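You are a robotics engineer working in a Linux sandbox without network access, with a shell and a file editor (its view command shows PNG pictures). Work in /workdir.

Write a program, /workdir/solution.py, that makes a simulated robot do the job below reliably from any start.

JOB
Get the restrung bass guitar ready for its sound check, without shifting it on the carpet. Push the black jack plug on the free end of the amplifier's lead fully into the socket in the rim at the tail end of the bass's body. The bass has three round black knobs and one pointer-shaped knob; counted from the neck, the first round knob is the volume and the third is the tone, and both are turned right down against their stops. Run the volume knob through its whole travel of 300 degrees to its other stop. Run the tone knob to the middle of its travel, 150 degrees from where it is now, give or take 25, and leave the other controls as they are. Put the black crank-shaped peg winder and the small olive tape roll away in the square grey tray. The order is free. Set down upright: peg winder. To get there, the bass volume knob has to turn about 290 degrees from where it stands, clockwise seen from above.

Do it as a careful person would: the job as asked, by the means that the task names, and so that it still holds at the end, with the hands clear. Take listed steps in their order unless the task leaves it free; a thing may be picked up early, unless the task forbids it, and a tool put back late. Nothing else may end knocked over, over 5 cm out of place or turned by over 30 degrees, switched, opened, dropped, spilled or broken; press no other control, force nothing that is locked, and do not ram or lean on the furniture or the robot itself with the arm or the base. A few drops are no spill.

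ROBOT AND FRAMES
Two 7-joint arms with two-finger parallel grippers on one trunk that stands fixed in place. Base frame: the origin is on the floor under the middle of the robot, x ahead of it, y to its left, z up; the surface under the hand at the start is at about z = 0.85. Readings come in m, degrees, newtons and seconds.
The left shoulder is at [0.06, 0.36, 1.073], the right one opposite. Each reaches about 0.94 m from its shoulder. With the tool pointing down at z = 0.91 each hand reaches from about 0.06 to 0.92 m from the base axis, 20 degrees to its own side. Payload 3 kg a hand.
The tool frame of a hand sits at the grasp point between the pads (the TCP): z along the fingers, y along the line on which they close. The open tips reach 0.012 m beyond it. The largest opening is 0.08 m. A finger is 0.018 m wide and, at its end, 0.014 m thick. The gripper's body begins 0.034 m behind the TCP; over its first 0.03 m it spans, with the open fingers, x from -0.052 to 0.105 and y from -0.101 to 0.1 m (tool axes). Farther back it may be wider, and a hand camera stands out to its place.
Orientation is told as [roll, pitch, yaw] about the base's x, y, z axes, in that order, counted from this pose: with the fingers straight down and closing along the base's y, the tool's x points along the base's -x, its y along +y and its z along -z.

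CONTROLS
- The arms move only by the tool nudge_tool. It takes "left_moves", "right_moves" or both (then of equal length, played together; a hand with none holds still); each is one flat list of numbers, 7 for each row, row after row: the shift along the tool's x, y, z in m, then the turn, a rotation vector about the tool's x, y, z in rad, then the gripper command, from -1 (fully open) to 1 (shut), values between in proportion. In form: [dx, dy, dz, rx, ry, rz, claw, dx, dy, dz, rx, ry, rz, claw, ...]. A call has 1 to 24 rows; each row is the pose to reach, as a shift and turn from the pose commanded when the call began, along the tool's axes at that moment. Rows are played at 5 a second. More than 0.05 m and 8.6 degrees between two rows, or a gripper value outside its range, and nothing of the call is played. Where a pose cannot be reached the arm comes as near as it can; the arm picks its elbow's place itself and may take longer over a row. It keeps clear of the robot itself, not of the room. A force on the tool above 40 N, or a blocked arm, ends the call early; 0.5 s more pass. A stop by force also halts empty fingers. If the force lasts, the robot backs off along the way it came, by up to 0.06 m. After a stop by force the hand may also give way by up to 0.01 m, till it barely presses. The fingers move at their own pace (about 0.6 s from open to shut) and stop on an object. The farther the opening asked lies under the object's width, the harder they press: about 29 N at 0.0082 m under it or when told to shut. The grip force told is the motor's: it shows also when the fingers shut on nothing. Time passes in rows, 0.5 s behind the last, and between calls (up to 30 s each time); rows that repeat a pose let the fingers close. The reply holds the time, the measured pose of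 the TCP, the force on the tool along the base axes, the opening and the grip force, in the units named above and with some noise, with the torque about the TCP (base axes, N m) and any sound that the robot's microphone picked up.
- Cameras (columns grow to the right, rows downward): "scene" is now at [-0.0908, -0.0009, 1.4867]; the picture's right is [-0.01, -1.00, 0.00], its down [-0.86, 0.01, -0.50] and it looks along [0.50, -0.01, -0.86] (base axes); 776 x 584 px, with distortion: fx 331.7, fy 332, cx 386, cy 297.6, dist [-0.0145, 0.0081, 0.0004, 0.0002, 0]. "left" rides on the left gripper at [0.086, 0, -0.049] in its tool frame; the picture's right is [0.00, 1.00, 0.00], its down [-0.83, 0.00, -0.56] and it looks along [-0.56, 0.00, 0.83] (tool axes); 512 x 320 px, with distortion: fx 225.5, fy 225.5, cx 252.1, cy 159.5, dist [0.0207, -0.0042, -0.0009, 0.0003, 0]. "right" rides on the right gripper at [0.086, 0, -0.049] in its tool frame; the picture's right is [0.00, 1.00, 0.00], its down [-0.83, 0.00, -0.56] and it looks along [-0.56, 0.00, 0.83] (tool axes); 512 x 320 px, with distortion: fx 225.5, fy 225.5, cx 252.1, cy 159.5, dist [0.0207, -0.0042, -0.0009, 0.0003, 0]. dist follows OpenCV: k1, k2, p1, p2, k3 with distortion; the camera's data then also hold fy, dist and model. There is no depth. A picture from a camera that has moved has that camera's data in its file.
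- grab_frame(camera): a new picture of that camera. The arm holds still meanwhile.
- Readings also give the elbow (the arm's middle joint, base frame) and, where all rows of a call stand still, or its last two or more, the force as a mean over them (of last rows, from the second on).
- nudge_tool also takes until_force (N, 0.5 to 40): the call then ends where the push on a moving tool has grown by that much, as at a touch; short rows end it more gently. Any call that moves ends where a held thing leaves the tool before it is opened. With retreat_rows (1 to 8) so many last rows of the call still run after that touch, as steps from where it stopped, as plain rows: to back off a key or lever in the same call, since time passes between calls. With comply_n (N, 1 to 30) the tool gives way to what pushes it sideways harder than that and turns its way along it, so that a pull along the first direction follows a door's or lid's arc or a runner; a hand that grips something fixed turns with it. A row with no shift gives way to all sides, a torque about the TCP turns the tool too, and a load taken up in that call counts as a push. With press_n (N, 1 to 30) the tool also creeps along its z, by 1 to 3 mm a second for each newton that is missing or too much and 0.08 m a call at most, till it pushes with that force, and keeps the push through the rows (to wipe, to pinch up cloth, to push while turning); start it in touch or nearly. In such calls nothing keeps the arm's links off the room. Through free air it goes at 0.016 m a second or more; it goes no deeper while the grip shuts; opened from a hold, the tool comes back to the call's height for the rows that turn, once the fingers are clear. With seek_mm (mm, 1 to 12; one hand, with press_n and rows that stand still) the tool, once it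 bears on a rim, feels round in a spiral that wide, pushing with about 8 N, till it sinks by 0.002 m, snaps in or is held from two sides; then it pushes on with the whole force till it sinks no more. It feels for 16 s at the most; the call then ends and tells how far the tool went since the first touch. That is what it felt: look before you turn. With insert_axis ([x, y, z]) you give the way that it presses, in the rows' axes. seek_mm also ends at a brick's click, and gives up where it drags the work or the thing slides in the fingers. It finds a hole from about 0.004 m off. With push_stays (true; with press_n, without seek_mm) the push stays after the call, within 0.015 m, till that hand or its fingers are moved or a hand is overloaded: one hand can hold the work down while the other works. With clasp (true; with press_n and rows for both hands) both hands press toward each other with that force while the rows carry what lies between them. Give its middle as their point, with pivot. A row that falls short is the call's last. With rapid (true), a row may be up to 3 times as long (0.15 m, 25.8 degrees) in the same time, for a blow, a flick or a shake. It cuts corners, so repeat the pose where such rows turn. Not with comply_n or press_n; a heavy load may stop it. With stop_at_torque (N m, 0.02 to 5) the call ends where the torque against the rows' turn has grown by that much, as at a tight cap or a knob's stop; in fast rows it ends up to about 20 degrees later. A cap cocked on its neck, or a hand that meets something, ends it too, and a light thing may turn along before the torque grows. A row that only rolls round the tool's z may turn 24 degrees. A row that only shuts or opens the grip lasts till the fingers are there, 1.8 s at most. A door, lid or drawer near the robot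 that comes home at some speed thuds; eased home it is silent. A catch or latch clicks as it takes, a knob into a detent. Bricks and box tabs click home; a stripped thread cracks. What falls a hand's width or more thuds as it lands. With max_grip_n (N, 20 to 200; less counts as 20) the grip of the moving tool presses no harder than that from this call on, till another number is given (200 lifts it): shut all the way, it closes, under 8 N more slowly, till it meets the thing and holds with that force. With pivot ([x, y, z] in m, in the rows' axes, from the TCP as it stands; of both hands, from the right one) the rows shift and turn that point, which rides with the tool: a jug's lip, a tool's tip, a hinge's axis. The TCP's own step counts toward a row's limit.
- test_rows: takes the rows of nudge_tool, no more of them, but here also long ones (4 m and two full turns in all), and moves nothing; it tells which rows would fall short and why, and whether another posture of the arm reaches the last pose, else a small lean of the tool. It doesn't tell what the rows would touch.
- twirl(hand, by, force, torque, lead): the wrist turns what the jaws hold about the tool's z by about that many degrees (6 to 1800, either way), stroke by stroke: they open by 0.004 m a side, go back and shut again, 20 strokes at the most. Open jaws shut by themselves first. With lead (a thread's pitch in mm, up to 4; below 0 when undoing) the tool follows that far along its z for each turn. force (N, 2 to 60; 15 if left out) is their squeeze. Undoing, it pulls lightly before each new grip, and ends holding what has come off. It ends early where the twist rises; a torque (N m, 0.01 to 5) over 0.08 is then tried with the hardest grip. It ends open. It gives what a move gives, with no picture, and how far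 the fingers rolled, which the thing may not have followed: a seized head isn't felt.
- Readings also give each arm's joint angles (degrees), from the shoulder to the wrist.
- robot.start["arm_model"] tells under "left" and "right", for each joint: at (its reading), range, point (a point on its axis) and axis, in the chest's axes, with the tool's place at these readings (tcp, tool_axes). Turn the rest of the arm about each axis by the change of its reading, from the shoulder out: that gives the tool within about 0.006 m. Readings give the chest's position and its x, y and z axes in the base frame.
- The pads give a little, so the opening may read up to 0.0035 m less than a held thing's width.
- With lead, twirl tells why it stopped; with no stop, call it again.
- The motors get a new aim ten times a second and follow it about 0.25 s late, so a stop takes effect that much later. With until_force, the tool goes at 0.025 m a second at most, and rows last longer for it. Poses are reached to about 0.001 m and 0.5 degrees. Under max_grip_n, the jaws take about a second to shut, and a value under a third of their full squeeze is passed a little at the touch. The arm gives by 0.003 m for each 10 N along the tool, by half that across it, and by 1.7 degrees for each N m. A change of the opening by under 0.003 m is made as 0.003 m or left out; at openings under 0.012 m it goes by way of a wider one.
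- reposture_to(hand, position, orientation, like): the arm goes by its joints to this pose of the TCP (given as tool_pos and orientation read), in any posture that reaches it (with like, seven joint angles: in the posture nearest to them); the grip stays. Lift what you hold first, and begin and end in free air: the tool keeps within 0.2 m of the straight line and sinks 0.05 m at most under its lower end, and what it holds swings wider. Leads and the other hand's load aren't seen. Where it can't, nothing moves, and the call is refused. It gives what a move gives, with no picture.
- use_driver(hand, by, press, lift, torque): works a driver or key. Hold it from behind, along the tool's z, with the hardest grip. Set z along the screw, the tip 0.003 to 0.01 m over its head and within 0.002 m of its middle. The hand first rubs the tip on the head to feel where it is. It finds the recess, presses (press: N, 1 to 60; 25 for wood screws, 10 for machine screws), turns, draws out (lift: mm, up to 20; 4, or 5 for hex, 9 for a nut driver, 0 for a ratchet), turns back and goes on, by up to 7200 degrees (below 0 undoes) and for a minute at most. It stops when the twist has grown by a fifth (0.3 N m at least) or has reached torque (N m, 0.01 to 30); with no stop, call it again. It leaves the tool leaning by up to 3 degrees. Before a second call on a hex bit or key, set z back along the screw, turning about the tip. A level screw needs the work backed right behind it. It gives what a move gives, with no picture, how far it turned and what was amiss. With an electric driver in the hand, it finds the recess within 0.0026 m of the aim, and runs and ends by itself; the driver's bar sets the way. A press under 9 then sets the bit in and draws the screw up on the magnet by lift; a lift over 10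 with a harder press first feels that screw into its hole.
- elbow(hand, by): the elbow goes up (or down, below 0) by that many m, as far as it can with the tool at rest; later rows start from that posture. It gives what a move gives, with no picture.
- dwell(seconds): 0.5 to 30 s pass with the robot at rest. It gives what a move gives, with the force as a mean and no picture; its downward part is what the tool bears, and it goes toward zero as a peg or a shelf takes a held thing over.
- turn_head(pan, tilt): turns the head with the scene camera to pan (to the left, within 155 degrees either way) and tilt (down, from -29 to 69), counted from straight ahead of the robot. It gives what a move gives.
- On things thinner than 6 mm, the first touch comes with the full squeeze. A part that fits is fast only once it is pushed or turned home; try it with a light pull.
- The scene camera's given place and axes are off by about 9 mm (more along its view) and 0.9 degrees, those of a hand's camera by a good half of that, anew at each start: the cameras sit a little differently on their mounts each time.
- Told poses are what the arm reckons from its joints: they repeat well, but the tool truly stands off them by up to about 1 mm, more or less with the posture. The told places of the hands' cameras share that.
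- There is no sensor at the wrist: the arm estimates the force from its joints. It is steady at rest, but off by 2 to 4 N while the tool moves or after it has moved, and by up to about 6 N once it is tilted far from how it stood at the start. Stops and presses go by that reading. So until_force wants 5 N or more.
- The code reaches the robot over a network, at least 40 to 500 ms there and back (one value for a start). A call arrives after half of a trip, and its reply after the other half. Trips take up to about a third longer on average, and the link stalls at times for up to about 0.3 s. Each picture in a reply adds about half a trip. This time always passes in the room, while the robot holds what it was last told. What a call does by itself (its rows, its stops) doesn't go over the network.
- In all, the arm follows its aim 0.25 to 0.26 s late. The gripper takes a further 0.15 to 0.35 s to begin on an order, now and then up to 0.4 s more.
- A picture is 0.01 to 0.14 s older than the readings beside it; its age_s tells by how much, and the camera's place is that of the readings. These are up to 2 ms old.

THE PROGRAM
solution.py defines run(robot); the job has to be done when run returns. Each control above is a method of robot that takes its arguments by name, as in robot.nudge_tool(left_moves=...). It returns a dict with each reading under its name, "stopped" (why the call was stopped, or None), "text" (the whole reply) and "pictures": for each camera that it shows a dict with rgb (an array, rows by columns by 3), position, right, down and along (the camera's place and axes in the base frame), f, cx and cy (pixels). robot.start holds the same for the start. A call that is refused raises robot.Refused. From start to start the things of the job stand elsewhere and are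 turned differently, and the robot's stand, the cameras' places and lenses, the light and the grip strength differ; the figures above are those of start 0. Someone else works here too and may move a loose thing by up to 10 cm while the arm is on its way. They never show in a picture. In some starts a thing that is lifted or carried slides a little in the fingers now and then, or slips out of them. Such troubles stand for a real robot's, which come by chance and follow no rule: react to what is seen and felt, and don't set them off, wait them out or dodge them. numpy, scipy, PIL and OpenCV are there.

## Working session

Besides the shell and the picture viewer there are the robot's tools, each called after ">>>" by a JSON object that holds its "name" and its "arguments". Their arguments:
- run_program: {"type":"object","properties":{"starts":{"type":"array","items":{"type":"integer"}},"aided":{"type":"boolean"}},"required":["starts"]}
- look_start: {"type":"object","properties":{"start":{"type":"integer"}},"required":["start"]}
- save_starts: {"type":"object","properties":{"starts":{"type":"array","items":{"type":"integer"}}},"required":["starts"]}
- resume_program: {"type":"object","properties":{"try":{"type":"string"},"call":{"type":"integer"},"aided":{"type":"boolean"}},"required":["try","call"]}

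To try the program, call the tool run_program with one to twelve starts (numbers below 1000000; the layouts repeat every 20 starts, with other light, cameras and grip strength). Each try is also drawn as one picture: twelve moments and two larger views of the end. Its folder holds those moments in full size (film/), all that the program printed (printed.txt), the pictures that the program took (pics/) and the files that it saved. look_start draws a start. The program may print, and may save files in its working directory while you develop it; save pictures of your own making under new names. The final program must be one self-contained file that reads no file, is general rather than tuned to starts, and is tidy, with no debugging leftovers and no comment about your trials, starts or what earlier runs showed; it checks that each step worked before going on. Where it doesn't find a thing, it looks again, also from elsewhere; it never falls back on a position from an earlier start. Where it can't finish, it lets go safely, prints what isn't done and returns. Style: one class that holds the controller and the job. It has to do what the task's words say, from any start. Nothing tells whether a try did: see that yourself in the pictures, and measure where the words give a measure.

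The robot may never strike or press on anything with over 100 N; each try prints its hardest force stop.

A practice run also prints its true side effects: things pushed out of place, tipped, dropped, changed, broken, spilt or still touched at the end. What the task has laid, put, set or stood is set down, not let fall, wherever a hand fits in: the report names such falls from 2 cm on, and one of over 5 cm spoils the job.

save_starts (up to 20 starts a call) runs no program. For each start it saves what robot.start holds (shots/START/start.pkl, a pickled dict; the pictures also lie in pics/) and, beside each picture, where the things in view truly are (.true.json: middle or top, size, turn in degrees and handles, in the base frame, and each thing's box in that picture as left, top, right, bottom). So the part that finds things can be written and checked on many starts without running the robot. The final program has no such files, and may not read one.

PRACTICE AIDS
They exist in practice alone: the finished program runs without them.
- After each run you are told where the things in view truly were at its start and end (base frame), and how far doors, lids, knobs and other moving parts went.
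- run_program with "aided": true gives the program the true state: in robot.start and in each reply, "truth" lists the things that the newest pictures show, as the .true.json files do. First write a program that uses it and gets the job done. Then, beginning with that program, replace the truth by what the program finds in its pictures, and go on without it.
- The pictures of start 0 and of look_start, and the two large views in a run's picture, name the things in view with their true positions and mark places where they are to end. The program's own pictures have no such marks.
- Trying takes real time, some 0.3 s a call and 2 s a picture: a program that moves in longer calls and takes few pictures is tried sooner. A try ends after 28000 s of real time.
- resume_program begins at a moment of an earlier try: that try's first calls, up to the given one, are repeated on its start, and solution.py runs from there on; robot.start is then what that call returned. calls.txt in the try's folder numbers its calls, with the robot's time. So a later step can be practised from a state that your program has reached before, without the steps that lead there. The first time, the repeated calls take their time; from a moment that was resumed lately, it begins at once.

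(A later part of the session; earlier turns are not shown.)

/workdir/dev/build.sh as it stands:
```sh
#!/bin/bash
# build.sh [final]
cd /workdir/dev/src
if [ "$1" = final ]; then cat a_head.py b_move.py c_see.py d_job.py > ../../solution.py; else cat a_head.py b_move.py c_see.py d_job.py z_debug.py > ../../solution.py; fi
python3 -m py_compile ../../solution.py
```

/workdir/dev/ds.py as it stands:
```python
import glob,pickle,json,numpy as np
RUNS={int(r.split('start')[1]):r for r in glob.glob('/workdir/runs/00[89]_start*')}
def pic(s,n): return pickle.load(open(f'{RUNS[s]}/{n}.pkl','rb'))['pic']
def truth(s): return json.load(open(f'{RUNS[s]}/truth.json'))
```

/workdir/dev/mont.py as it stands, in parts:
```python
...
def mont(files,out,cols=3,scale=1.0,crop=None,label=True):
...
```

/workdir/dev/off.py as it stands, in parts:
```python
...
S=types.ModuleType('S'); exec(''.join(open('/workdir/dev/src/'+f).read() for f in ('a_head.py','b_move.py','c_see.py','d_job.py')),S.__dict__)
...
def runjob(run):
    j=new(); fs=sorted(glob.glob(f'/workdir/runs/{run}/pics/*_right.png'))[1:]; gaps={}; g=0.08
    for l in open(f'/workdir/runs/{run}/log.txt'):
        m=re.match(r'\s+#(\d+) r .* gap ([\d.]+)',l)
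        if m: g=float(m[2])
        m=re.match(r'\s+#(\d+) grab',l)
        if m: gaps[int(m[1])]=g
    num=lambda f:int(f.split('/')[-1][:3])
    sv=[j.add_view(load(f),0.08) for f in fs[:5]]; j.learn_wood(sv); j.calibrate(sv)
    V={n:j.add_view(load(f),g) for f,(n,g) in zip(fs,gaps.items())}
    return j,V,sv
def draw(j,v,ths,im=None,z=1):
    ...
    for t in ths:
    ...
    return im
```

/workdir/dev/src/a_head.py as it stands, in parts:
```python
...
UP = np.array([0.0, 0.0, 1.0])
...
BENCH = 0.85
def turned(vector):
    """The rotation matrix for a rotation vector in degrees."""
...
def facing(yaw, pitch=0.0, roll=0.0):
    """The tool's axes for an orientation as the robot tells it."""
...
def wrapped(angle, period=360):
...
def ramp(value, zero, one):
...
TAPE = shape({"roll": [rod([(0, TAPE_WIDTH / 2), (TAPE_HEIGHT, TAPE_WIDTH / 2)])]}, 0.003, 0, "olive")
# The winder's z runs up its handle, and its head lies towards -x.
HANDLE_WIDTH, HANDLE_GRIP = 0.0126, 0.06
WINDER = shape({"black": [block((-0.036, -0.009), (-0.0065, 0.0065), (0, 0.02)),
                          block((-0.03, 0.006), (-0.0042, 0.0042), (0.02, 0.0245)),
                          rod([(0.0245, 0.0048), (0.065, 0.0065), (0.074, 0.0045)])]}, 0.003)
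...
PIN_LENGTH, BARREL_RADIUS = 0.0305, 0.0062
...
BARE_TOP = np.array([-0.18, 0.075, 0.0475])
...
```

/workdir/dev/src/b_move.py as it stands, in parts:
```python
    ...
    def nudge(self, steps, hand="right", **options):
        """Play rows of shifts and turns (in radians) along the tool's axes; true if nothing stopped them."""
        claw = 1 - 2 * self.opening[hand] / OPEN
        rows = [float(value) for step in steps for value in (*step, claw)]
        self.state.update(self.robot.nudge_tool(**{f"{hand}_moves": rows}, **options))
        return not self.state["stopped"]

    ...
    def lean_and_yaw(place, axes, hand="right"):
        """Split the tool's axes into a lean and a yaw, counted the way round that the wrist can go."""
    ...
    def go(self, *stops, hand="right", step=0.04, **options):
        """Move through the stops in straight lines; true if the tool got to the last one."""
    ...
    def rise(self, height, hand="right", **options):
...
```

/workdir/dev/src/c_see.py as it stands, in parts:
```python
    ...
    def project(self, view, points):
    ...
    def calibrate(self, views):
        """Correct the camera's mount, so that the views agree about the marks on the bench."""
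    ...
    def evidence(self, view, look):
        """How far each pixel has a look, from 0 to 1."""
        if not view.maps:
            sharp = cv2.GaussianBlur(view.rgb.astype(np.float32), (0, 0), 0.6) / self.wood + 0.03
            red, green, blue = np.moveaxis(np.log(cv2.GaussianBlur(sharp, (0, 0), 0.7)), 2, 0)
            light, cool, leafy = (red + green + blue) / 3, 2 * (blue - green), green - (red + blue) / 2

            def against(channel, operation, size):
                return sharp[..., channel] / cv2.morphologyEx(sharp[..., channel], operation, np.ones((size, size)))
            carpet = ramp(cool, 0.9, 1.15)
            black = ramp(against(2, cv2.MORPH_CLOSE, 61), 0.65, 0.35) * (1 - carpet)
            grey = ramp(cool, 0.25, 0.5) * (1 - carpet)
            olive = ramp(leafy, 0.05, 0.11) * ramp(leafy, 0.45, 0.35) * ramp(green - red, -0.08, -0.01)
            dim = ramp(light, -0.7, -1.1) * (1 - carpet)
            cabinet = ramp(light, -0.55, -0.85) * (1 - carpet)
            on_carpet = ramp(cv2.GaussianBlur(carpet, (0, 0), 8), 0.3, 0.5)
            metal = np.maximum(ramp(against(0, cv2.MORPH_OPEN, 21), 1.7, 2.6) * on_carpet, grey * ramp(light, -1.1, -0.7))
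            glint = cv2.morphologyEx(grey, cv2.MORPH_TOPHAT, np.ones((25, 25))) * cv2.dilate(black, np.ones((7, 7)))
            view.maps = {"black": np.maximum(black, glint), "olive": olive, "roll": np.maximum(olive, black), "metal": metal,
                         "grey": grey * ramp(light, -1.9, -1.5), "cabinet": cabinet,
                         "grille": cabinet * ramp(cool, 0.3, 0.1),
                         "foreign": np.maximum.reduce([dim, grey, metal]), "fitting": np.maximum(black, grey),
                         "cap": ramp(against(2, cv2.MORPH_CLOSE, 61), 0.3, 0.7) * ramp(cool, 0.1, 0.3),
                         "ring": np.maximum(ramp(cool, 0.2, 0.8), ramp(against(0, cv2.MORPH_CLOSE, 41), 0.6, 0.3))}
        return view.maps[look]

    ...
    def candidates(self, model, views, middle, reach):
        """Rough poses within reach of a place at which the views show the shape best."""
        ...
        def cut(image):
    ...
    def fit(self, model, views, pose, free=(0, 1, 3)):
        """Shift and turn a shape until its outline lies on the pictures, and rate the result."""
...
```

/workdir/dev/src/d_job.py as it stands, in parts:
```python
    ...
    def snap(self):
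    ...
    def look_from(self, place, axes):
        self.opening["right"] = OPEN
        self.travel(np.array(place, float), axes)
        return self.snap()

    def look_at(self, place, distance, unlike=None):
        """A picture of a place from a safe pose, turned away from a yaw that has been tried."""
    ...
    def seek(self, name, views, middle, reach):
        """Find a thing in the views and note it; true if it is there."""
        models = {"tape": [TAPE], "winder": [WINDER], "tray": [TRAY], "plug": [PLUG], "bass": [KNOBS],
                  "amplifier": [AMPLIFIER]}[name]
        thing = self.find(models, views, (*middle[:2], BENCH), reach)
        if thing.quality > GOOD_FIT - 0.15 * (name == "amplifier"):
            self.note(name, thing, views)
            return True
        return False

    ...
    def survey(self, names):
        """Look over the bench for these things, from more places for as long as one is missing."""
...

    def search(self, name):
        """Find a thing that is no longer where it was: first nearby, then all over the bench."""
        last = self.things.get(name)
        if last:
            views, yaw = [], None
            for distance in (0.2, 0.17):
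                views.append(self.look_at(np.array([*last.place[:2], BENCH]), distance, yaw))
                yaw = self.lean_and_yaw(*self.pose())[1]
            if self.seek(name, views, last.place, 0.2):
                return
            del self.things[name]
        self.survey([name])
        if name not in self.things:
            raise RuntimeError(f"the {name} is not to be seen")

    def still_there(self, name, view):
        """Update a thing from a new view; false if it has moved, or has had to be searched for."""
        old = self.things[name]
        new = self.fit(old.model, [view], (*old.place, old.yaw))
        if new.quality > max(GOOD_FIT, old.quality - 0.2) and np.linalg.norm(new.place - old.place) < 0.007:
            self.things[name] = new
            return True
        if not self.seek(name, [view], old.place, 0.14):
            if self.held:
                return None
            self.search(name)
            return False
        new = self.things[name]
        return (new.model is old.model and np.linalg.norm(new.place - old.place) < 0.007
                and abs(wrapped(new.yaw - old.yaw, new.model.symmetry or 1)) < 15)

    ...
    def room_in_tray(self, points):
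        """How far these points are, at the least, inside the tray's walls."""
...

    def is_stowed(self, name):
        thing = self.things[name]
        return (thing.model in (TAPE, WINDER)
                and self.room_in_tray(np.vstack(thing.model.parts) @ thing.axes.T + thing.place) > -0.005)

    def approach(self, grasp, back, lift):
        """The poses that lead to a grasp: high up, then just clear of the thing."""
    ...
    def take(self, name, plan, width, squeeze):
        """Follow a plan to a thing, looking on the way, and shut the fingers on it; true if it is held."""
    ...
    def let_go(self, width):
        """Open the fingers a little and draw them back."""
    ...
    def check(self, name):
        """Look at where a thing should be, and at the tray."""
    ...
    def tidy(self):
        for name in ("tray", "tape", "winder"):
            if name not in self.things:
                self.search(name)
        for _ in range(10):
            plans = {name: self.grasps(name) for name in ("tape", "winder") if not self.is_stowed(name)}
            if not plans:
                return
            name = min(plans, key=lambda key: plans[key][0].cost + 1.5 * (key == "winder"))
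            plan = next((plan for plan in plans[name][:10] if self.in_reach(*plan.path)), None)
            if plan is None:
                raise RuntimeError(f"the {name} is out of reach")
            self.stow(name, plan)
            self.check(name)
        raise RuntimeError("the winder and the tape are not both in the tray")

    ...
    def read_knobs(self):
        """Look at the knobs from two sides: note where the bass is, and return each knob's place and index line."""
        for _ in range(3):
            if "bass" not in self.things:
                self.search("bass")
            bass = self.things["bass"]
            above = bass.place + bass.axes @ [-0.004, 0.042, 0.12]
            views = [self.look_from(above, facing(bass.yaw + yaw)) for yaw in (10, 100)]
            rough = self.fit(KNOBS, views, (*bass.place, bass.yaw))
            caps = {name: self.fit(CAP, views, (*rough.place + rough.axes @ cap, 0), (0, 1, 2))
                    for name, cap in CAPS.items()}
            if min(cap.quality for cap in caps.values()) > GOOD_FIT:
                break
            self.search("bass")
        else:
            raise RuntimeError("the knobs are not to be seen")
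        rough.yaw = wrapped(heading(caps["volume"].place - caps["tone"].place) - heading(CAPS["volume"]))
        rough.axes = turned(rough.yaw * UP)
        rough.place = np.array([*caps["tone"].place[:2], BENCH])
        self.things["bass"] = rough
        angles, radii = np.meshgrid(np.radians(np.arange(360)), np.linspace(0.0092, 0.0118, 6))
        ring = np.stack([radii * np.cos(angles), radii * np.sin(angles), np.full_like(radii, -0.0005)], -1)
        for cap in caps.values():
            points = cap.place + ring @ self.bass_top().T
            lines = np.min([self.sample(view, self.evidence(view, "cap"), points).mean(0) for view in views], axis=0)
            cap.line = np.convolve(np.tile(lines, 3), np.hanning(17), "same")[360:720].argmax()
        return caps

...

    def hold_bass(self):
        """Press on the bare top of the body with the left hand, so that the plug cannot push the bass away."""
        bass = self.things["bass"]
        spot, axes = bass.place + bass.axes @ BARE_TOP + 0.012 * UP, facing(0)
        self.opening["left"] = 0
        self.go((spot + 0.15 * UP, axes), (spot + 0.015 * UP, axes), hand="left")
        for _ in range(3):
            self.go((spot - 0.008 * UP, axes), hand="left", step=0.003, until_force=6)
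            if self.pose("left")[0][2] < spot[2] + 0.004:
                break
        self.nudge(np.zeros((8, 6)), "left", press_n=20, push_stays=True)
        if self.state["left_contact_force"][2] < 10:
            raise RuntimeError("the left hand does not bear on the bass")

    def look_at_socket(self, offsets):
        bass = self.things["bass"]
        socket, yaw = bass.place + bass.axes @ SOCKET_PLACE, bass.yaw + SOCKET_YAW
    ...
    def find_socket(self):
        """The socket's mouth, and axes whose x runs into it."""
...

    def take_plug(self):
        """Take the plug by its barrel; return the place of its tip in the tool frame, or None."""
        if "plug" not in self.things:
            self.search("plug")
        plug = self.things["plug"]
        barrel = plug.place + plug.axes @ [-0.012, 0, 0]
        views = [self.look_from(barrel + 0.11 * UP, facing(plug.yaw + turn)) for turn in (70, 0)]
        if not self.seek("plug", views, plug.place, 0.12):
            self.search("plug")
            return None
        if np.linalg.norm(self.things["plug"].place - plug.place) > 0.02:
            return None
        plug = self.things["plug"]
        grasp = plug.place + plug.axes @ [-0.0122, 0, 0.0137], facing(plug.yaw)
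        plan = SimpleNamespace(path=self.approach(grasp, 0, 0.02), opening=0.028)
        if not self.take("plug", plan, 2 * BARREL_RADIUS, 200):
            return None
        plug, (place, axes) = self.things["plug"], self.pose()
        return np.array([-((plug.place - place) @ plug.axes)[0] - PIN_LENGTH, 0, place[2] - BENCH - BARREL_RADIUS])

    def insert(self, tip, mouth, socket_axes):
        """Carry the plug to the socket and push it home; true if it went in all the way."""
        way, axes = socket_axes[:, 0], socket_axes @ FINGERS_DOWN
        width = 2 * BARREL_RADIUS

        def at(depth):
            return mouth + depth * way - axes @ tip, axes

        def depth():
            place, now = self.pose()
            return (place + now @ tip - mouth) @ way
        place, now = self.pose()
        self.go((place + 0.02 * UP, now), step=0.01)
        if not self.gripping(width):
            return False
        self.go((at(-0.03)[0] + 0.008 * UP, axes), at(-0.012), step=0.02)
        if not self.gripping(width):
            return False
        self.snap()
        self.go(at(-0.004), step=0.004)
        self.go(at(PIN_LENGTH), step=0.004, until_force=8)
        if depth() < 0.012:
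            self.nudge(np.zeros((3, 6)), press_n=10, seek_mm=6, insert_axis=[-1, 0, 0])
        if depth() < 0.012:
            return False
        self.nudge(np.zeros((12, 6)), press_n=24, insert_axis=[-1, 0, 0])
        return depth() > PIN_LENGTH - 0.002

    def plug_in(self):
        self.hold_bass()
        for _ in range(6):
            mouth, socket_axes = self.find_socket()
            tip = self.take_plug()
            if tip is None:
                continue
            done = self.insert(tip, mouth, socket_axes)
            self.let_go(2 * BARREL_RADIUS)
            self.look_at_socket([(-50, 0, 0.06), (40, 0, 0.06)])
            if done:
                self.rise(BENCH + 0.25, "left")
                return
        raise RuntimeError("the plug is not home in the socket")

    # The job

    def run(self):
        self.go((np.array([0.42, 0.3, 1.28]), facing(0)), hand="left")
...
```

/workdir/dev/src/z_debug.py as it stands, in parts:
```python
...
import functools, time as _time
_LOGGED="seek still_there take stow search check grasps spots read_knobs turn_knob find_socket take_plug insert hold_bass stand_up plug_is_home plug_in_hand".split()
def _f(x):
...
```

View /tmp/m.png

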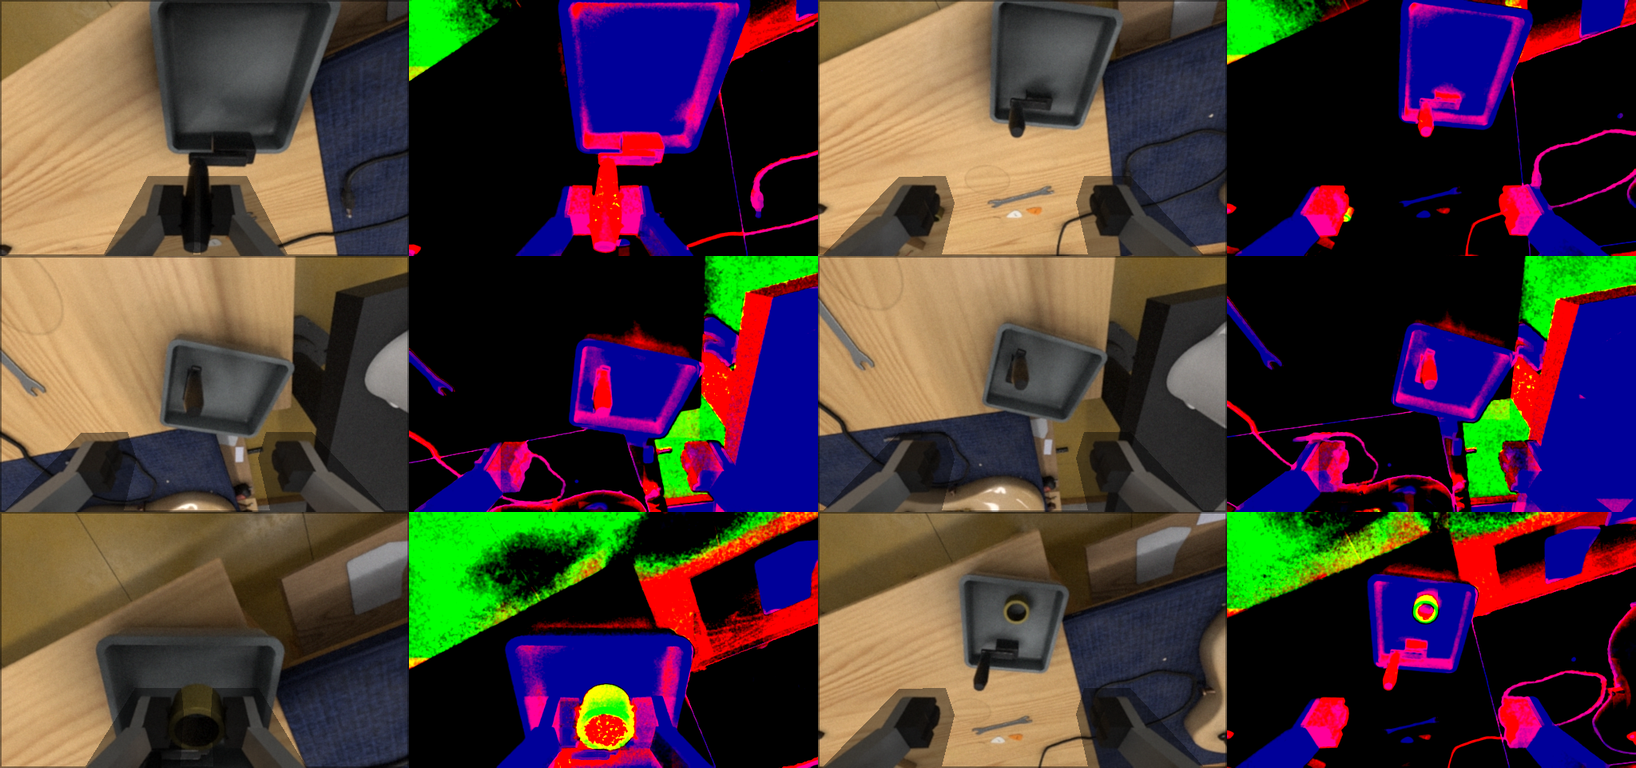

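```bash
cd /workdir/dev; cat > ed.py <<'E'
def rep(f,a,b,n=1):
    p='/workdir/dev/src/'+f; s=open(p).read()
    assert s.count(a)>=1 and (n==0 or s.count(a)==n),(f,a[:60],s.count(a))
    open(p,'w').write(s.replace(a,b))
def method(f,name,new):
    import re
    p='/workdir/dev/src/'+f; s=open(p).read()
    a=s.index('    def %s('%name); m=re.search(r'\n(    def |    @|    # [A-Z]|\ndef )',s[a+5:]); b=a+5+m.start()+1 if m else len(s)
    open(p,'w').write(s[:a]+new.strip('\n')+('\n\n' if new else '')+s[b:])
E
python3 - <<'E'
from ed import *
rep('c_see.py','''            black = ramp(against(2, cv2.MORPH_CLOSE, 61), 0.65, 0.35) * (1 - carpet)
            grey = ramp(cool, 0.25, 0.5) * (1 - carpet)
''','''            grey = ramp(cool, 0.25, 0.5) * (1 - carpet)
            shade = against(2, cv2.MORPH_CLOSE, 61)
            black = ramp(shade * (1 + 0.5 * ramp(cool, 0.35, 0.55)), 0.65, 0.35) * (1 - carpet)
''')
rep('c_see.py','ramp(against(2, cv2.MORPH_CLOSE, 61), 0.3, 0.7)','ramp(shade, 0.3, 0.7)')
method('c_see.py','find','''
    def find(self, models, views, middle, reach, last=None):
        """The best fit of any of the shapes within reach of a place, or where the thing was last."""
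        fits = [self.fit(model, views, pose) for model in models
                for pose in self.candidates(model, views, np.asarray(middle, float), reach)]
        if last:
            fits.append(self.fit(last.model, views, (*last.place, last.yaw)))
        return max(fits, key=lambda thing: max(thing.cover, 0) * max(thing.quality, 0) ** 2)
''')
rep('a_head.py','0.0126, 0.06','0.0135, 0.06')
rep('b_move.py','''        return not self.state["stopped"]''','''        return not self.state["stopped"] and "out of reach" not in self.state["text"]''')
rep('d_job.py','''self.find(models, views, (*middle[:2], BENCH), reach)''','''self.find(models, views, (*middle[:2], max(BENCH, middle[-1])), reach, self.things.get(name))''')
rep('d_job.py','1.5 * (key == "winder")','3.5 * (key == "winder")')
method('d_job.py','is_stowed','''
    def is_stowed(self, name):
        thing = self.things[name]
        foot = thing.place + thing.axes @ thing.model.parts[0].mean(0)
        return thing.model in (TAPE, WINDER) and self.room_in_tray(foot[None]) > 0.003
''')
method('d_job.py','search','''
    def search(self, name):
        """Find a thing anew: from two sides of where it should be, else all over the bench."""
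        last = self.things.get(name)
        if last:
            for distance, reach in ((0.14, 0.1), (0.22, 0.22)):
                views = [self.look_at(last.place, distance)]
                views.append(self.look_at(last.place, distance, self.lean_and_yaw(*self.pose())[1]))
                if name in ("tape", "winder") and "tray" in self.things and self.room_in_tray(last.place[None]) > -0.03:
                    self.seek("tray", views, self.things["tray"].place, 0.12)
                if self.seek(name, views, last.place, reach):
                    return
            del self.things[name]
        self.survey([name])
        if name not in self.things:
            raise RuntimeError(f"the {name} is not to be seen")
''')
method('d_job.py','check','')
rep('d_job.py','self.check(name)','self.search(name)')
rep('d_job.py','for yaw in (10, 100)]','for yaw in (-25, 155)]')
method('d_job.py','hold_bass','''
    def hold_bass(self):
        """Press on the bare top of the body with the left hand, so that the plug cannot push the bass away."""
        bass = self.things["bass"]
        spot, axes = bass.place + bass.axes @ BARE_TOP + 0.012 * UP, facing(0)
        self.opening["left"] = 0
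        if not self.go((spot + 0.15 * UP, axes), (spot + 0.015 * UP, axes), hand="left"):
            raise RuntimeError("the left hand does not get to the bass")
        for _ in range(3):
            self.go((spot - 0.008 * UP, axes), hand="left", step=0.003, until_force=6)
            if self.pose("left")[0][2] < spot[2] + 0.004:
                break
        self.nudge(np.zeros((8, 6)), "left", press_n=20, push_stays=True)
        if self.state["left_contact_force"][2] < 10:
            raise RuntimeError("the left hand does not bear on the bass")
''')
method('d_job.py','take_plug','''
    def inspect_plug(self):
        """Look at the loose plug from opposite sides, which also sharpens the camera's calibration."""
        if "plug" not in self.things:
            self.search("plug")
        plug = self.things["plug"]
        yaw = wrapped(plug.yaw + 90 - 120, 180) + 120
        views = [self.look_from(plug.place + 0.11 * UP, facing(yaw - turn)) for turn in (0, 180)]
        self.calibrate(views)
        if not self.seek("plug", views, plug.place, 0.12):
            self.search("plug")

    def take_plug(self):
        """Take the plug by its barrel; return the place of its tip in the tool frame, or None."""
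        plug = self.things["plug"]
        grasp = plug.place + plug.axes @ [-0.0122, 0, 0.0137], facing(plug.yaw)
        plan = SimpleNamespace(path=self.approach(grasp, 0, 0.02), opening=0.028)
        if not self.take("plug", plan, 2 * BARREL_RADIUS, 200):
            return None
        plug, place = self.things["plug"], self.pose()[0]
        return np.array([-((plug.place - place) @ plug.axes)[0] - PIN_LENGTH, 0, place[2] - BENCH - BARREL_RADIUS])
''')
method('d_job.py','plug_in','''
    def plug_in(self):
        for attempt in range(6):
            self.inspect_plug()
            if attempt == 0:
                self.hold_bass()
            mouth, socket_axes = self.find_socket()
            tip = self.take_plug()
            if tip is None:
                continue
            done = self.insert(tip, mouth, socket_axes)
            self.let_go(2 * BARREL_RADIUS)
            self.look_at_socket([(-50, 0, 0.06), (40, 0, 0.06)])
            if done:
                self.rise(BENCH + 0.25, "left")
                return
        raise RuntimeError("the plug is not home in the socket")
''')
rep('d_job.py','''        self.go((place + 0.02 * UP, now), step=0.01)
''','''        self.snap()
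        self.go((place + 0.02 * UP, now), step=0.01)
''')
rep('z_debug.py',' grasps spots ',' grasps ')
E
./build.sh; cat > lg.sh <<'E'
#!/bin/bash
# lg.sh run [pattern] : compact log
grep -v -E '^\s+(#[0-9]+ (grab_frame|test_rows every)|truth)' /workdir/runs/$1/log.txt | sed -e 's/the force on the tool changed by as much as was asked; the commanded.*/FORCE/' -e 's/the torque grew by.*/TORQUE/' -e 's/, /,/g' | cut -c1-${W:-170}
E
chmod +x lg.sh
```

```text
(no output)
```

>>> {"name": "run_program", "arguments": {"starts": [41,58], "aided": true}}

```text
start 41: the program ran to its end; ended at 656 s after 416 calls; force stops 0; side effects: none; picture: runs/011_start41/film.png
truly, at the start (base frame, m): black jack plug middle [0.583, -0.35, 0.856], turned -90.0 degrees; bass guitar middle [0.566, 0.294, 0.911], turned 38.0 degrees; bass volume knob middle [0.675, -0.051, 0.904], turned to 0.0 degrees (shut 0.0, open 300.0); bass tone knob middle [0.684, -0.137, 0.898], turned to 0.0 degrees (shut 0.0, open 300.0); peg winder middle [0.512, -0.539, 0.887], turned 160.0 degrees; grey tray top [0.361, -0.426, 0.854], turned -16.0 degrees; olive masking tape roll middle [0.609, -0.44, 0.859], turned 68.0 degrees; bass boost knob middle [0.684, -0.094, 0.901], turned to 20.0 degrees (shut 0.0, open 300.0); pickup selector switch middle [0.508, 0.182, 0.927], turned to 0.0 degrees (shut -22.0, open 22.0); filter pointer knob middle [0.668, -0.175, 0.894], turned to 135.0 degrees (shut 0.0, open 150.0); grey tray middle [0.361, -0.426, 0.862], turned -16.0 degrees; green guitar pick middle [0.93, 0.084, 1.006], turned -70.0 degrees
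truly, at the end (base frame, m): black jack plug middle [0.734, -0.205, 0.868], turned 37.0 degrees; bass guitar middle [0.578, 0.298, 0.911], turned 37.0 degrees; bass volume knob middle [0.681, -0.049, 0.904], turned to 299.9 degrees (shut 0.0, open 300.0); bass tone knob middle [0.689, -0.135, 0.898], turned to 151.6 degrees (shut 0.0, open 300.0); peg winder middle [0.384, -0.402, 0.891], turned 164.0 degrees; grey tray top [0.361, -0.426, 0.854], turned -16.0 degrees; olive masking tape roll middle [0.366, -0.429, 0.863], turned 68.0 degrees; filter pointer knob middle [0.672, -0.173, 0.894], turned to 135.0 degrees (shut 0.0, open 150.0); bass boost knob middle [0.69, -0.092, 0.901], turned to 20.0 degrees (shut 0.0, open 300.0); instrument lead middle [0.721, -0.353, 0.887]; contact cleaner can middle [0.929, -0.064, 0.907], turned -70.0 degrees; pickup selector switch middle [0.518, 0.187, 0.927], turned to 0.0 degrees (shut -22.0, open 22.0); purple guitar pick middle [0.943, 0.058, 1.007], turned -90.0 degrees; silver jack plug middle [0.808, -0.526, 1.053], turned -90.0 degrees; copper desoldering braid middle [0.843, 0.021, 0.853]; black guitar pick middle [0.949, 0.076, 1.006], turned 110.0 degrees
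truly, parts that move: bass volume knob turns from 0 (shut) to 300 (open) degrees: 0 at the start, 0 to 300 on the way, 299.9 at the end; bass tone knob turns from 0 (shut) to 300 (open) degrees: 0 at the start, 0 to 151.6 on the way, 151.6 at the end; bass boost knob turns from 0 (shut) to 300 (open) degrees: 20 at the start, 20 to 20 on the way, 20 at the end; pickup selector switch turns from -22 (shut) to 22 (open) degrees: 0 at the start, 0 to 0 on the way, 0 at the end; filter pointer knob turns from 0 (shut) to 150 (open) degrees: 135 at the start, 135 to 135 on the way, 135 at the end; amplifier power switch turns from -22 (shut) to 22 (open) degrees: -22 at the start, -22 to -22 on the way, -22 at the end; amplifier volume knob turns from 0 (shut) to 300 (open) degrees: 0 at the start, 0 to 0 on the way, 0 at the end; contact cleaner spray button slides from 0 (shut) to 3 (open) mm: -0 at the start, -0 to -0 on the way, -0 at the end
Not done: putting the winder and the tape away: the winder and the tape are not both in the tray
Not done: setting the knobs: the volume is turned by 137 degrees and the tone by 145

start 58: the program ran to its end; ended at 517 s after 265 calls; force stops 0; side effects: string winder tipped; pot spanner was pushed out of place; picture: runs/011_start58/film.png
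truly, at the start (base frame, m): black jack plug middle [0.583, -0.4, 0.856], turned -90.0 degrees; bass guitar middle [0.567, 0.244, 0.911], turned 38.0 degrees; bass volume knob middle [0.675, -0.102, 0.904], turned to 0.0 degrees (shut 0.0, open 300.0); bass tone knob middle [0.684, -0.187, 0.898], turned to 0.0 degrees (shut 0.0, open 300.0); peg winder middle [0.618, -0.671, 0.887], turned -109.0 degrees; grey tray top [0.464, -0.646, 0.854], turned -6.0 degrees; olive masking tape roll middle [0.767, -0.668, 0.859], turned 128.0 degrees; pickup selector switch middle [0.508, 0.132, 0.927], turned to 0.0 degrees (shut -22.0, open 22.0); bass boost knob middle [0.684, -0.145, 0.901], turned to 20.0 degrees (shut 0.0, open 300.0); filter pointer knob middle [0.668, -0.226, 0.894], turned to 135.0 degrees (shut 0.0, open 150.0); grey tray middle [0.464, -0.646, 0.862], turned -6.0 degrees
truly, at the end (base frame, m): black jack plug middle [0.717, -0.27, 0.856], turned 47.0 degrees; bass guitar middle [0.57, 0.242, 0.911], turned 37.0 degrees; bass volume knob middle [0.674, -0.105, 0.904], turned to 298.8 degrees (shut 0.0, open 300.0); bass tone knob middle [0.682, -0.191, 0.898], turned to 150.4 degrees (shut 0.0, open 300.0); peg winder middle [0.496, -0.656, 0.882], turned -94.0 degrees; grey tray top [0.469, -0.64, 0.854], turned -2.0 degrees; olive masking tape roll middle [0.462, -0.637, 0.863], turned 168.0 degrees; silver jack plug middle [0.579, -0.039, 0.926], turned 116.0 degrees; filter pointer knob middle [0.665, -0.229, 0.894], turned to 135.0 degrees (shut 0.0, open 150.0); instrument lead middle [0.67, -0.255, 0.888]; bass boost knob middle [0.683, -0.148, 0.901], turned to 20.0 degrees (shut 0.0, open 300.0); contact cleaner spray button middle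 [0.929, -0.114, 0.974], slid to -0.0 (shut 0.0, open 0.003); pickup selector switch middle [0.51, 0.13, 0.927], turned to 0.0 degrees (shut -22.0, open 22.0); contact cleaner can middle [0.929, -0.114, 0.907], turned -70.0 degrees; purple guitar pick middle [0.943, 0.007, 1.007], turned -90.0 degrees; copper desoldering braid middle [0.843, -0.029, 0.853]
truly, parts that move: bass volume knob turns from 0 (shut) to 300 (open) degrees: 0 at the start, 0 to 298.8 on the way, 298.8 at the end; bass tone knob turns from 0 (shut) to 300 (open) degrees: 0 at the start, 0 to 150.4 on the way, 150.4 at the end; pickup selector switch turns from -22 (shut) to 22 (open) degrees: 0 at the start, 0 to 0 on the way, 0 at the end; bass boost knob turns from 0 (shut) to 300 (open) degrees: 20 at the start, 20 to 20 on the way, 20 at the end; filter pointer knob turns from 0 (shut) to 150 (open) degrees: 135 at the start, 135 to 135 on the way, 135 at the end; amplifier volume knob turns from 0 (shut) to 300 (open) degrees: 0 at the start, 0 to 0 on the way, 0 at the end; amplifier power switch turns from -22 (shut) to 22 (open) degrees: -22 at the start, -22 to -22 on the way, -22 at the end; contact cleaner spray button slides from 0 (shut) to 3 (open) mm: -0 at the start, -0 to -0 on the way, -0 at the end
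```

```bash
cd /workdir/dev; ./lg.sh 011_start41 | grep -v '^   #' | paste -sd' ' | sed -e 's/  \+= / = /g' -e 's/  \+/\n/g' | sed -n '7,34p'; ./lg.sh 011_start41 | grep -E 'read_knobs' ; grep read_knobs ../runs/011_start41/log.txt | grep -o 'line [0-9]*' | paste -sd' '
```

```text
16.9 seek([winder]) -> True = Thing([0.4996,-0.5333,0.85] 161 q0.81 c503)
16.9 grasps([tape]) -> [Plan({'cost': 3.07,'pitch': 0,'yaw': 30.0})]
16.9 grasps([winder]) -> [Plan({'cost': 0.013,'pitch': 0,'yaw': 430.892})]
25.9 still_there([tape]) -> True = Thing([0.6109,-0.4394,0.85] 0 q0.95 c270)
30.8 take([tape]) -> True = Thing([0.6109,-0.4394,0.85] 0 q0.95 c270)
35.6 still_there([tray]) -> True = Thing([0.3615,-0.4259,0.85] 164 q0.86 c5553)
41.4 stow([tape]) -> None
46.5 seek([tray]) -> True = Thing([0.3621,-0.4259,0.85] -15 q0.83 c5497)
46.5 seek([tape]) -> True = Thing([0.367,-0.4284,0.854] 0 q0.88 c373)
46.5 search([tape]) -> None
46.5 grasps([winder]) -> [Plan({'cost': 2.844,'pitch': 0,'yaw': 430.892})]
48.9 still_there([winder]) -> True = Thing([0.4996,-0.5332,0.85] 159 q0.92 c463)
53.4 take([winder]) -> True = Thing([0.4996,-0.5332,0.85] 159 q0.92 c463)
56.9 still_there([tray]) -> True = Thing([0.3624,-0.4266,0.85] -16 q0.74 c5323)
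62.7 stow([winder]) -> None
67.4 seek([tray]) -> True = Thing([0.3619,-0.4262,0.85] -16 q0.81 c6620)
67.4 seek([winder]) -> False = Thing([0.37,-0.3974,0.854] 163 q0.92 c463)
71.5 seek([tray]) -> True = Thing([0.3617,-0.4255,0.85] -15 q0.91 c3493)
71.5 seek([winder]) -> False = Thing([0.37,-0.3974,0.854] 163 q0.92 c463)
86.4 seek([winder]) -> False
105.0 seek([winder]) -> True = Thing([0.4636,-0.9963,0.85] 136 q0.54 c117)
105.0 search([winder]) -> None
105.0 grasps([winder]) -> [Plan({'cost': 2.861,'pitch': 0,'yaw': 405.809})]
114.2 seek([winder]) -> False = Thing([0.4636,-0.9963,0.85] 136 q0.54 c117)
119.1 seek([winder]) -> False = Thing([0.4636,-0.9963,0.85] 136 q0.54 c117)
123.4 seek([winder]) -> True = Thing([0.4838,-1.0091,0.85] 84 q0.53 c104)
123.4 search([winder]) -> None
123.4 still_there([winder]) -> False = Thing([0.4838,-1.0091,0.85] 84 q0.53 c104)
  348.0 read_knobs() -> {volume:Thing([0.6758,-0.0518,0.9122] 0 q0.79 c215 line 167),boost:Thing([0.6854,-0.0948,0.9086] 0 q0.85 c202 line 307),tone:Thing([0.6851,-0.1378
  434.1 read_knobs() -> {volume:Thing([0.6767,-0.0519,0.9124] 0 q0.80 c219 line 150),boost:Thing([0.6862,-0.0949,0.909] 0 q0.86 c209 line 307),tone:Thing([0.6858,-0.1376,
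  493.5 read_knobs() -> {volume:Thing([0.6785,-0.0507,0.9123] 0 q0.79 c222 line 30),boost:Thing([0.6877,-0.0938,0.909] 0 q0.87 c211 line 308),tone:Thing([0.6872,-0.1364,0
  542.3 read_knobs() -> {volume:Thing([0.6801,-0.0494,0.9124] 0 q0.80 c219 line 30),boost:Thing([0.6893,-0.0926,0.9089] 0 q0.86 c207 line 308),tone:Thing([0.6887,-0.1352,
  590.6 read_knobs() -> {volume:Thing([0.6812,-0.0485,0.9124] 0 q0.81 c223 line 30),boost:Thing([0.6905,-0.0916,0.9091] 0 q0.87 c211 line 308),tone:Thing([0.6901,-0.1341,
line 167 line 307 line 325 line 150 line 307 line 179 line 30 line 308 line 181 line 30 line 308 line 179 line 30 line 308 line 180
```

```bash
cd /workdir/dev; ./lg.sh 011_start58 | sed -n '8,66p'
```

```text
           = Thing([0.9314,-0.7016,0.85] 144 q0.53 c4598)
   19.5 seek([bass]) -> True
           = Thing([0.6829,-0.1871,0.85] 0 q0.84 c486)
   19.5 seek([plug]) -> True
           = Thing([0.5975,-0.4006,0.85] 0 q0.81 c586)
   19.5 seek([tray]) -> True
           = Thing([0.4624,-0.6464,0.85] -6 q0.99 c2062)
   19.5 seek([tape]) -> True
           = Thing([0.7656,-0.6685,0.85] 0 q0.84 c213)
   19.5 seek([winder]) -> True
           = Thing([0.6118,-0.6856,0.85] -108 q0.87 c375)
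   19.5 grasps([tape]) -> [Plan({'cost': 2.623,'pitch': 0,'yaw': 0.0})]
   19.5 grasps([winder]) -> [Plan({'cost': 0.003,'pitch': 0,'yaw': -18.361})]
   #13 r [0.6945,-0.6693,0.9587] [0.2,0.1,-0.4] F[-0.7,-0.3,0.5] M-0.09 gap 0.08  
   30.3 still_there([tape]) -> True
           = Thing([0.7657,-0.6681,0.85] 0 q0.93 c198)
   #15 r [0.7663,-0.6674,0.8903] [0.2,-0.1,0.2] F[-0.7,0.5,0.3] M0.0 gap 0.043  
   #17 r [0.7662,-0.6676,0.8642] [-0.3,-0.2,0.2] F[-0.5,0.6,0.8] M-0.04 gap 0.043 {'until_force': 8} 
   #18 r [0.7662,-0.6676,0.8644] [-0.3,-0.2,0.2] F[-0.6,0.5,0.7] M-0.06 gap 0.0265 {'max_grip_n': 20} 
   37.1 take([tape]) -> True
           = Thing([0.7657,-0.6681,0.85] 0 q0.93 c198)
   #19 r [0.7658,-0.6678,0.8986] [-0.3,-0.1,0.2] F[0.0,-0.8,0.0] M-0.14 gap 0.0265  
   #21 r [0.4566,-0.6445,0.9001] [0.4,0.0,39.1] F[0.1,0.6,-0.6] M-0.04 gap 0.0265  heard: pop
   43.4 still_there([tray]) -> True
           = Thing([0.4601,-0.6486,0.85] -3 q0.97 c5672)
   #23 r [0.4549,-0.648,0.8826] [-0.1,0.1,39.5] F[-1.1,0.5,1.8] M-0.01 gap 0.0265  
   #24 r [0.4547,-0.6475,0.8686] [-0.1,0.1,39.5] F[-0.7,0.0,1.5] M0.13 gap 0.0265 {'until_force': 7} stopped in row 6 (right hand): FORCE
   #25 r [0.4548,-0.6474,0.8688] [0.0,0.1,39.4] F[-1.1,0.0,1.2] M0.14 gap 0.0345  
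   #26 r [0.4545,-0.6476,0.903] [-0.1,0.1,39.4] F[0.0,-0.5,-0.5] M-0.1 gap 0.0345  
   51.3 stow([tape]) -> None
   #27 r [0.454,-0.6477,0.9603] [-0.4,-0.3,39.4] F[-0.4,0.1,-1.0] M0.08 gap 0.0798  
   #28 r [0.4545,-0.6479,0.9939] [-0.1,0.1,39.9] F[-1.2,0.7,-0.6] M0.02 gap 0.0798  
   #30 r [0.4546,-0.6481,0.9939] [0.1,0.3,-40.0] F[0.0,-0.7,0.0] M-0.06 gap 0.0798  
   57.3 seek([tray]) -> True
           = Thing([0.4597,-0.6518,0.85] -1 q0.90 c5730)
   57.3 seek([tape]) -> True
           = Thing([0.4536,-0.6484,0.854] 40 q0.74 c292)
   57.3 search([tape]) -> None
   57.3 grasps([winder]) -> [Plan({'cost': 0.571,'pitch': 0,'yaw': -18.361})]
   #33 r [0.6122,-0.685,0.9641] [-0.3,0.0,-18.3] F[0.2,-0.7,-0.5] M-0.03 gap 0.0798  
   61.0 still_there([winder]) -> True
           = Thing([0.6123,-0.6853,0.85] -107 q0.83 c412)
   #35 r [0.6119,-0.685,0.9439] [0.1,0.3,-18.3] F[-0.3,0.7,0.0] M0.3 gap 0.0555  
   #37 r [0.612,-0.6859,0.9095] [0.2,0.0,-18.3] F[-1.3,0.5,0.7] M0.15 gap 0.0285 {'until_force': 8} 
   #38 r [0.612,-0.6859,0.9098] [0.2,0.0,-18.2] F[-1.4,0.6,0.9] M0.14 gap 0.0135 {'max_grip_n': 200} 
   67.2 take([winder]) -> True
           = Thing([0.6123,-0.6853,0.85] -107 q0.83 c412)
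   #39 r [0.6117,-0.6858,0.9449] [0.2,0.1,-18.2] F[-0.2,0.0,-0.8] M0.03 gap 0.0135  
   #41 r [0.4891,-0.6758,0.9437] [-0.3,-0.4,-1.4] F[-0.6,0.0,-0.4] M-0.09 gap 0.0135  
   71.1 still_there([tray]) -> True
           = Thing([0.4597,-0.6516,0.85] -1 q0.79 c5723)
   #43 r [0.4897,-0.6759,0.9286] [0.2,0.1,-1.4] F[-0.1,0.7,0.3] M0.14 gap 0.0135  
   #44 r [0.4894,-0.6769,0.9139] [-0.3,0.1,-0.9] F[-0.9,0.6,2.6] M0.18 gap 0.0135 {'until_force': 7} 
   #45 r [0.4894,-0.6765,0.9124] [-0.3,0.1,-0.9] F[-1.1,0.3,0.5] M0.23 gap 0.0215  
   #46 r [0.489,-0.6767,0.9479] [-0.3,0.1,-1.0] F[-0.8,-0.1,-0.7] M0.01 gap 0.0215  
   78.6 stow([winder]) -> None
   #47 r [0.4893,-0.6766,0.9596] [-0.1,0.0,-1.0] F[0.6,0.0,0.6] M0.15 gap 0.08  
   #48 r [0.4895,-0.6772,0.994] [-0.1,0.1,0.1] F[0.2,-0.5,-0.8] M-0.04 gap 0.08  
   #50 r [0.4886,-0.6774,0.9938] [0.2,-0.1,-60.2] F[0.3,0.3,-0.5] M0.06 gap 0.08  
```

```bash
cd /workdir/dev; rm -f /tmp/m.png; python3 - <<'E'
from off import *
from types import SimpleNamespace as NS
def th(m,p,y): return NS(model=m,place=np.array(p),yaw=y,axes=S.turned(y*S.UP),quality=0.9)
j,V,sv=runjob('011_start58'); ims=[]
def ev(j,v,a,b,c): return (np.dstack([j.evidence(v,a),j.evidence(v,b),j.evidence(v,c)*.6])*255*(0.5+0.5*v.free[...,None])).astype(np.uint8)
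for v in sv[1:3]: ims+=[draw(j,v,[th(S.AMPLIFIER,[.828,-.66,.85],0)]),ev(j,v,'cabinet','grille','grey')]
j,V,sv=runjob('011_start41'); K=list(V); print(K[:24])
for n in K[13:15]:
    v=V[n]; ims+=[draw(j,v,[th(S.WINDER,[0.37,-0.3974,0.854],163)]),ev(j,v,'black','olive','grey')]
ks=[int(re.match(r'\s+#(\d+)',a)[1]) for a in re.findall(r'(\s+#\d+ grab_frame[^#]*?read_knobs)',open('../runs/011_start41/log.txt').read())]
i=K.index(ks[0])
for n in K[i-1:i+1]:
    v=V[n]; c=j.project(v,np.array([0.6854,-0.0948,0.9086])).astype(int); cut=lambda im:cv2.resize(im[c[1]-62:c[1]+63,c[0]-100:c[0]+100],(512,320),interpolation=cv2.INTER_CUBIC)
    ims+=[cut(v.rgb),cut(ev(j,v,'cap','cap','cap'))]
mont(ims,'/tmp/m.png',4,0.8,label=False)
E
```

```text
[3, 5, 7, 9, 11, 14, 16, 22, 29, 31, 34, 36, 42, 49, 51, 53, 55, 57, 59, 61, 63, 65, 67, 70]
```

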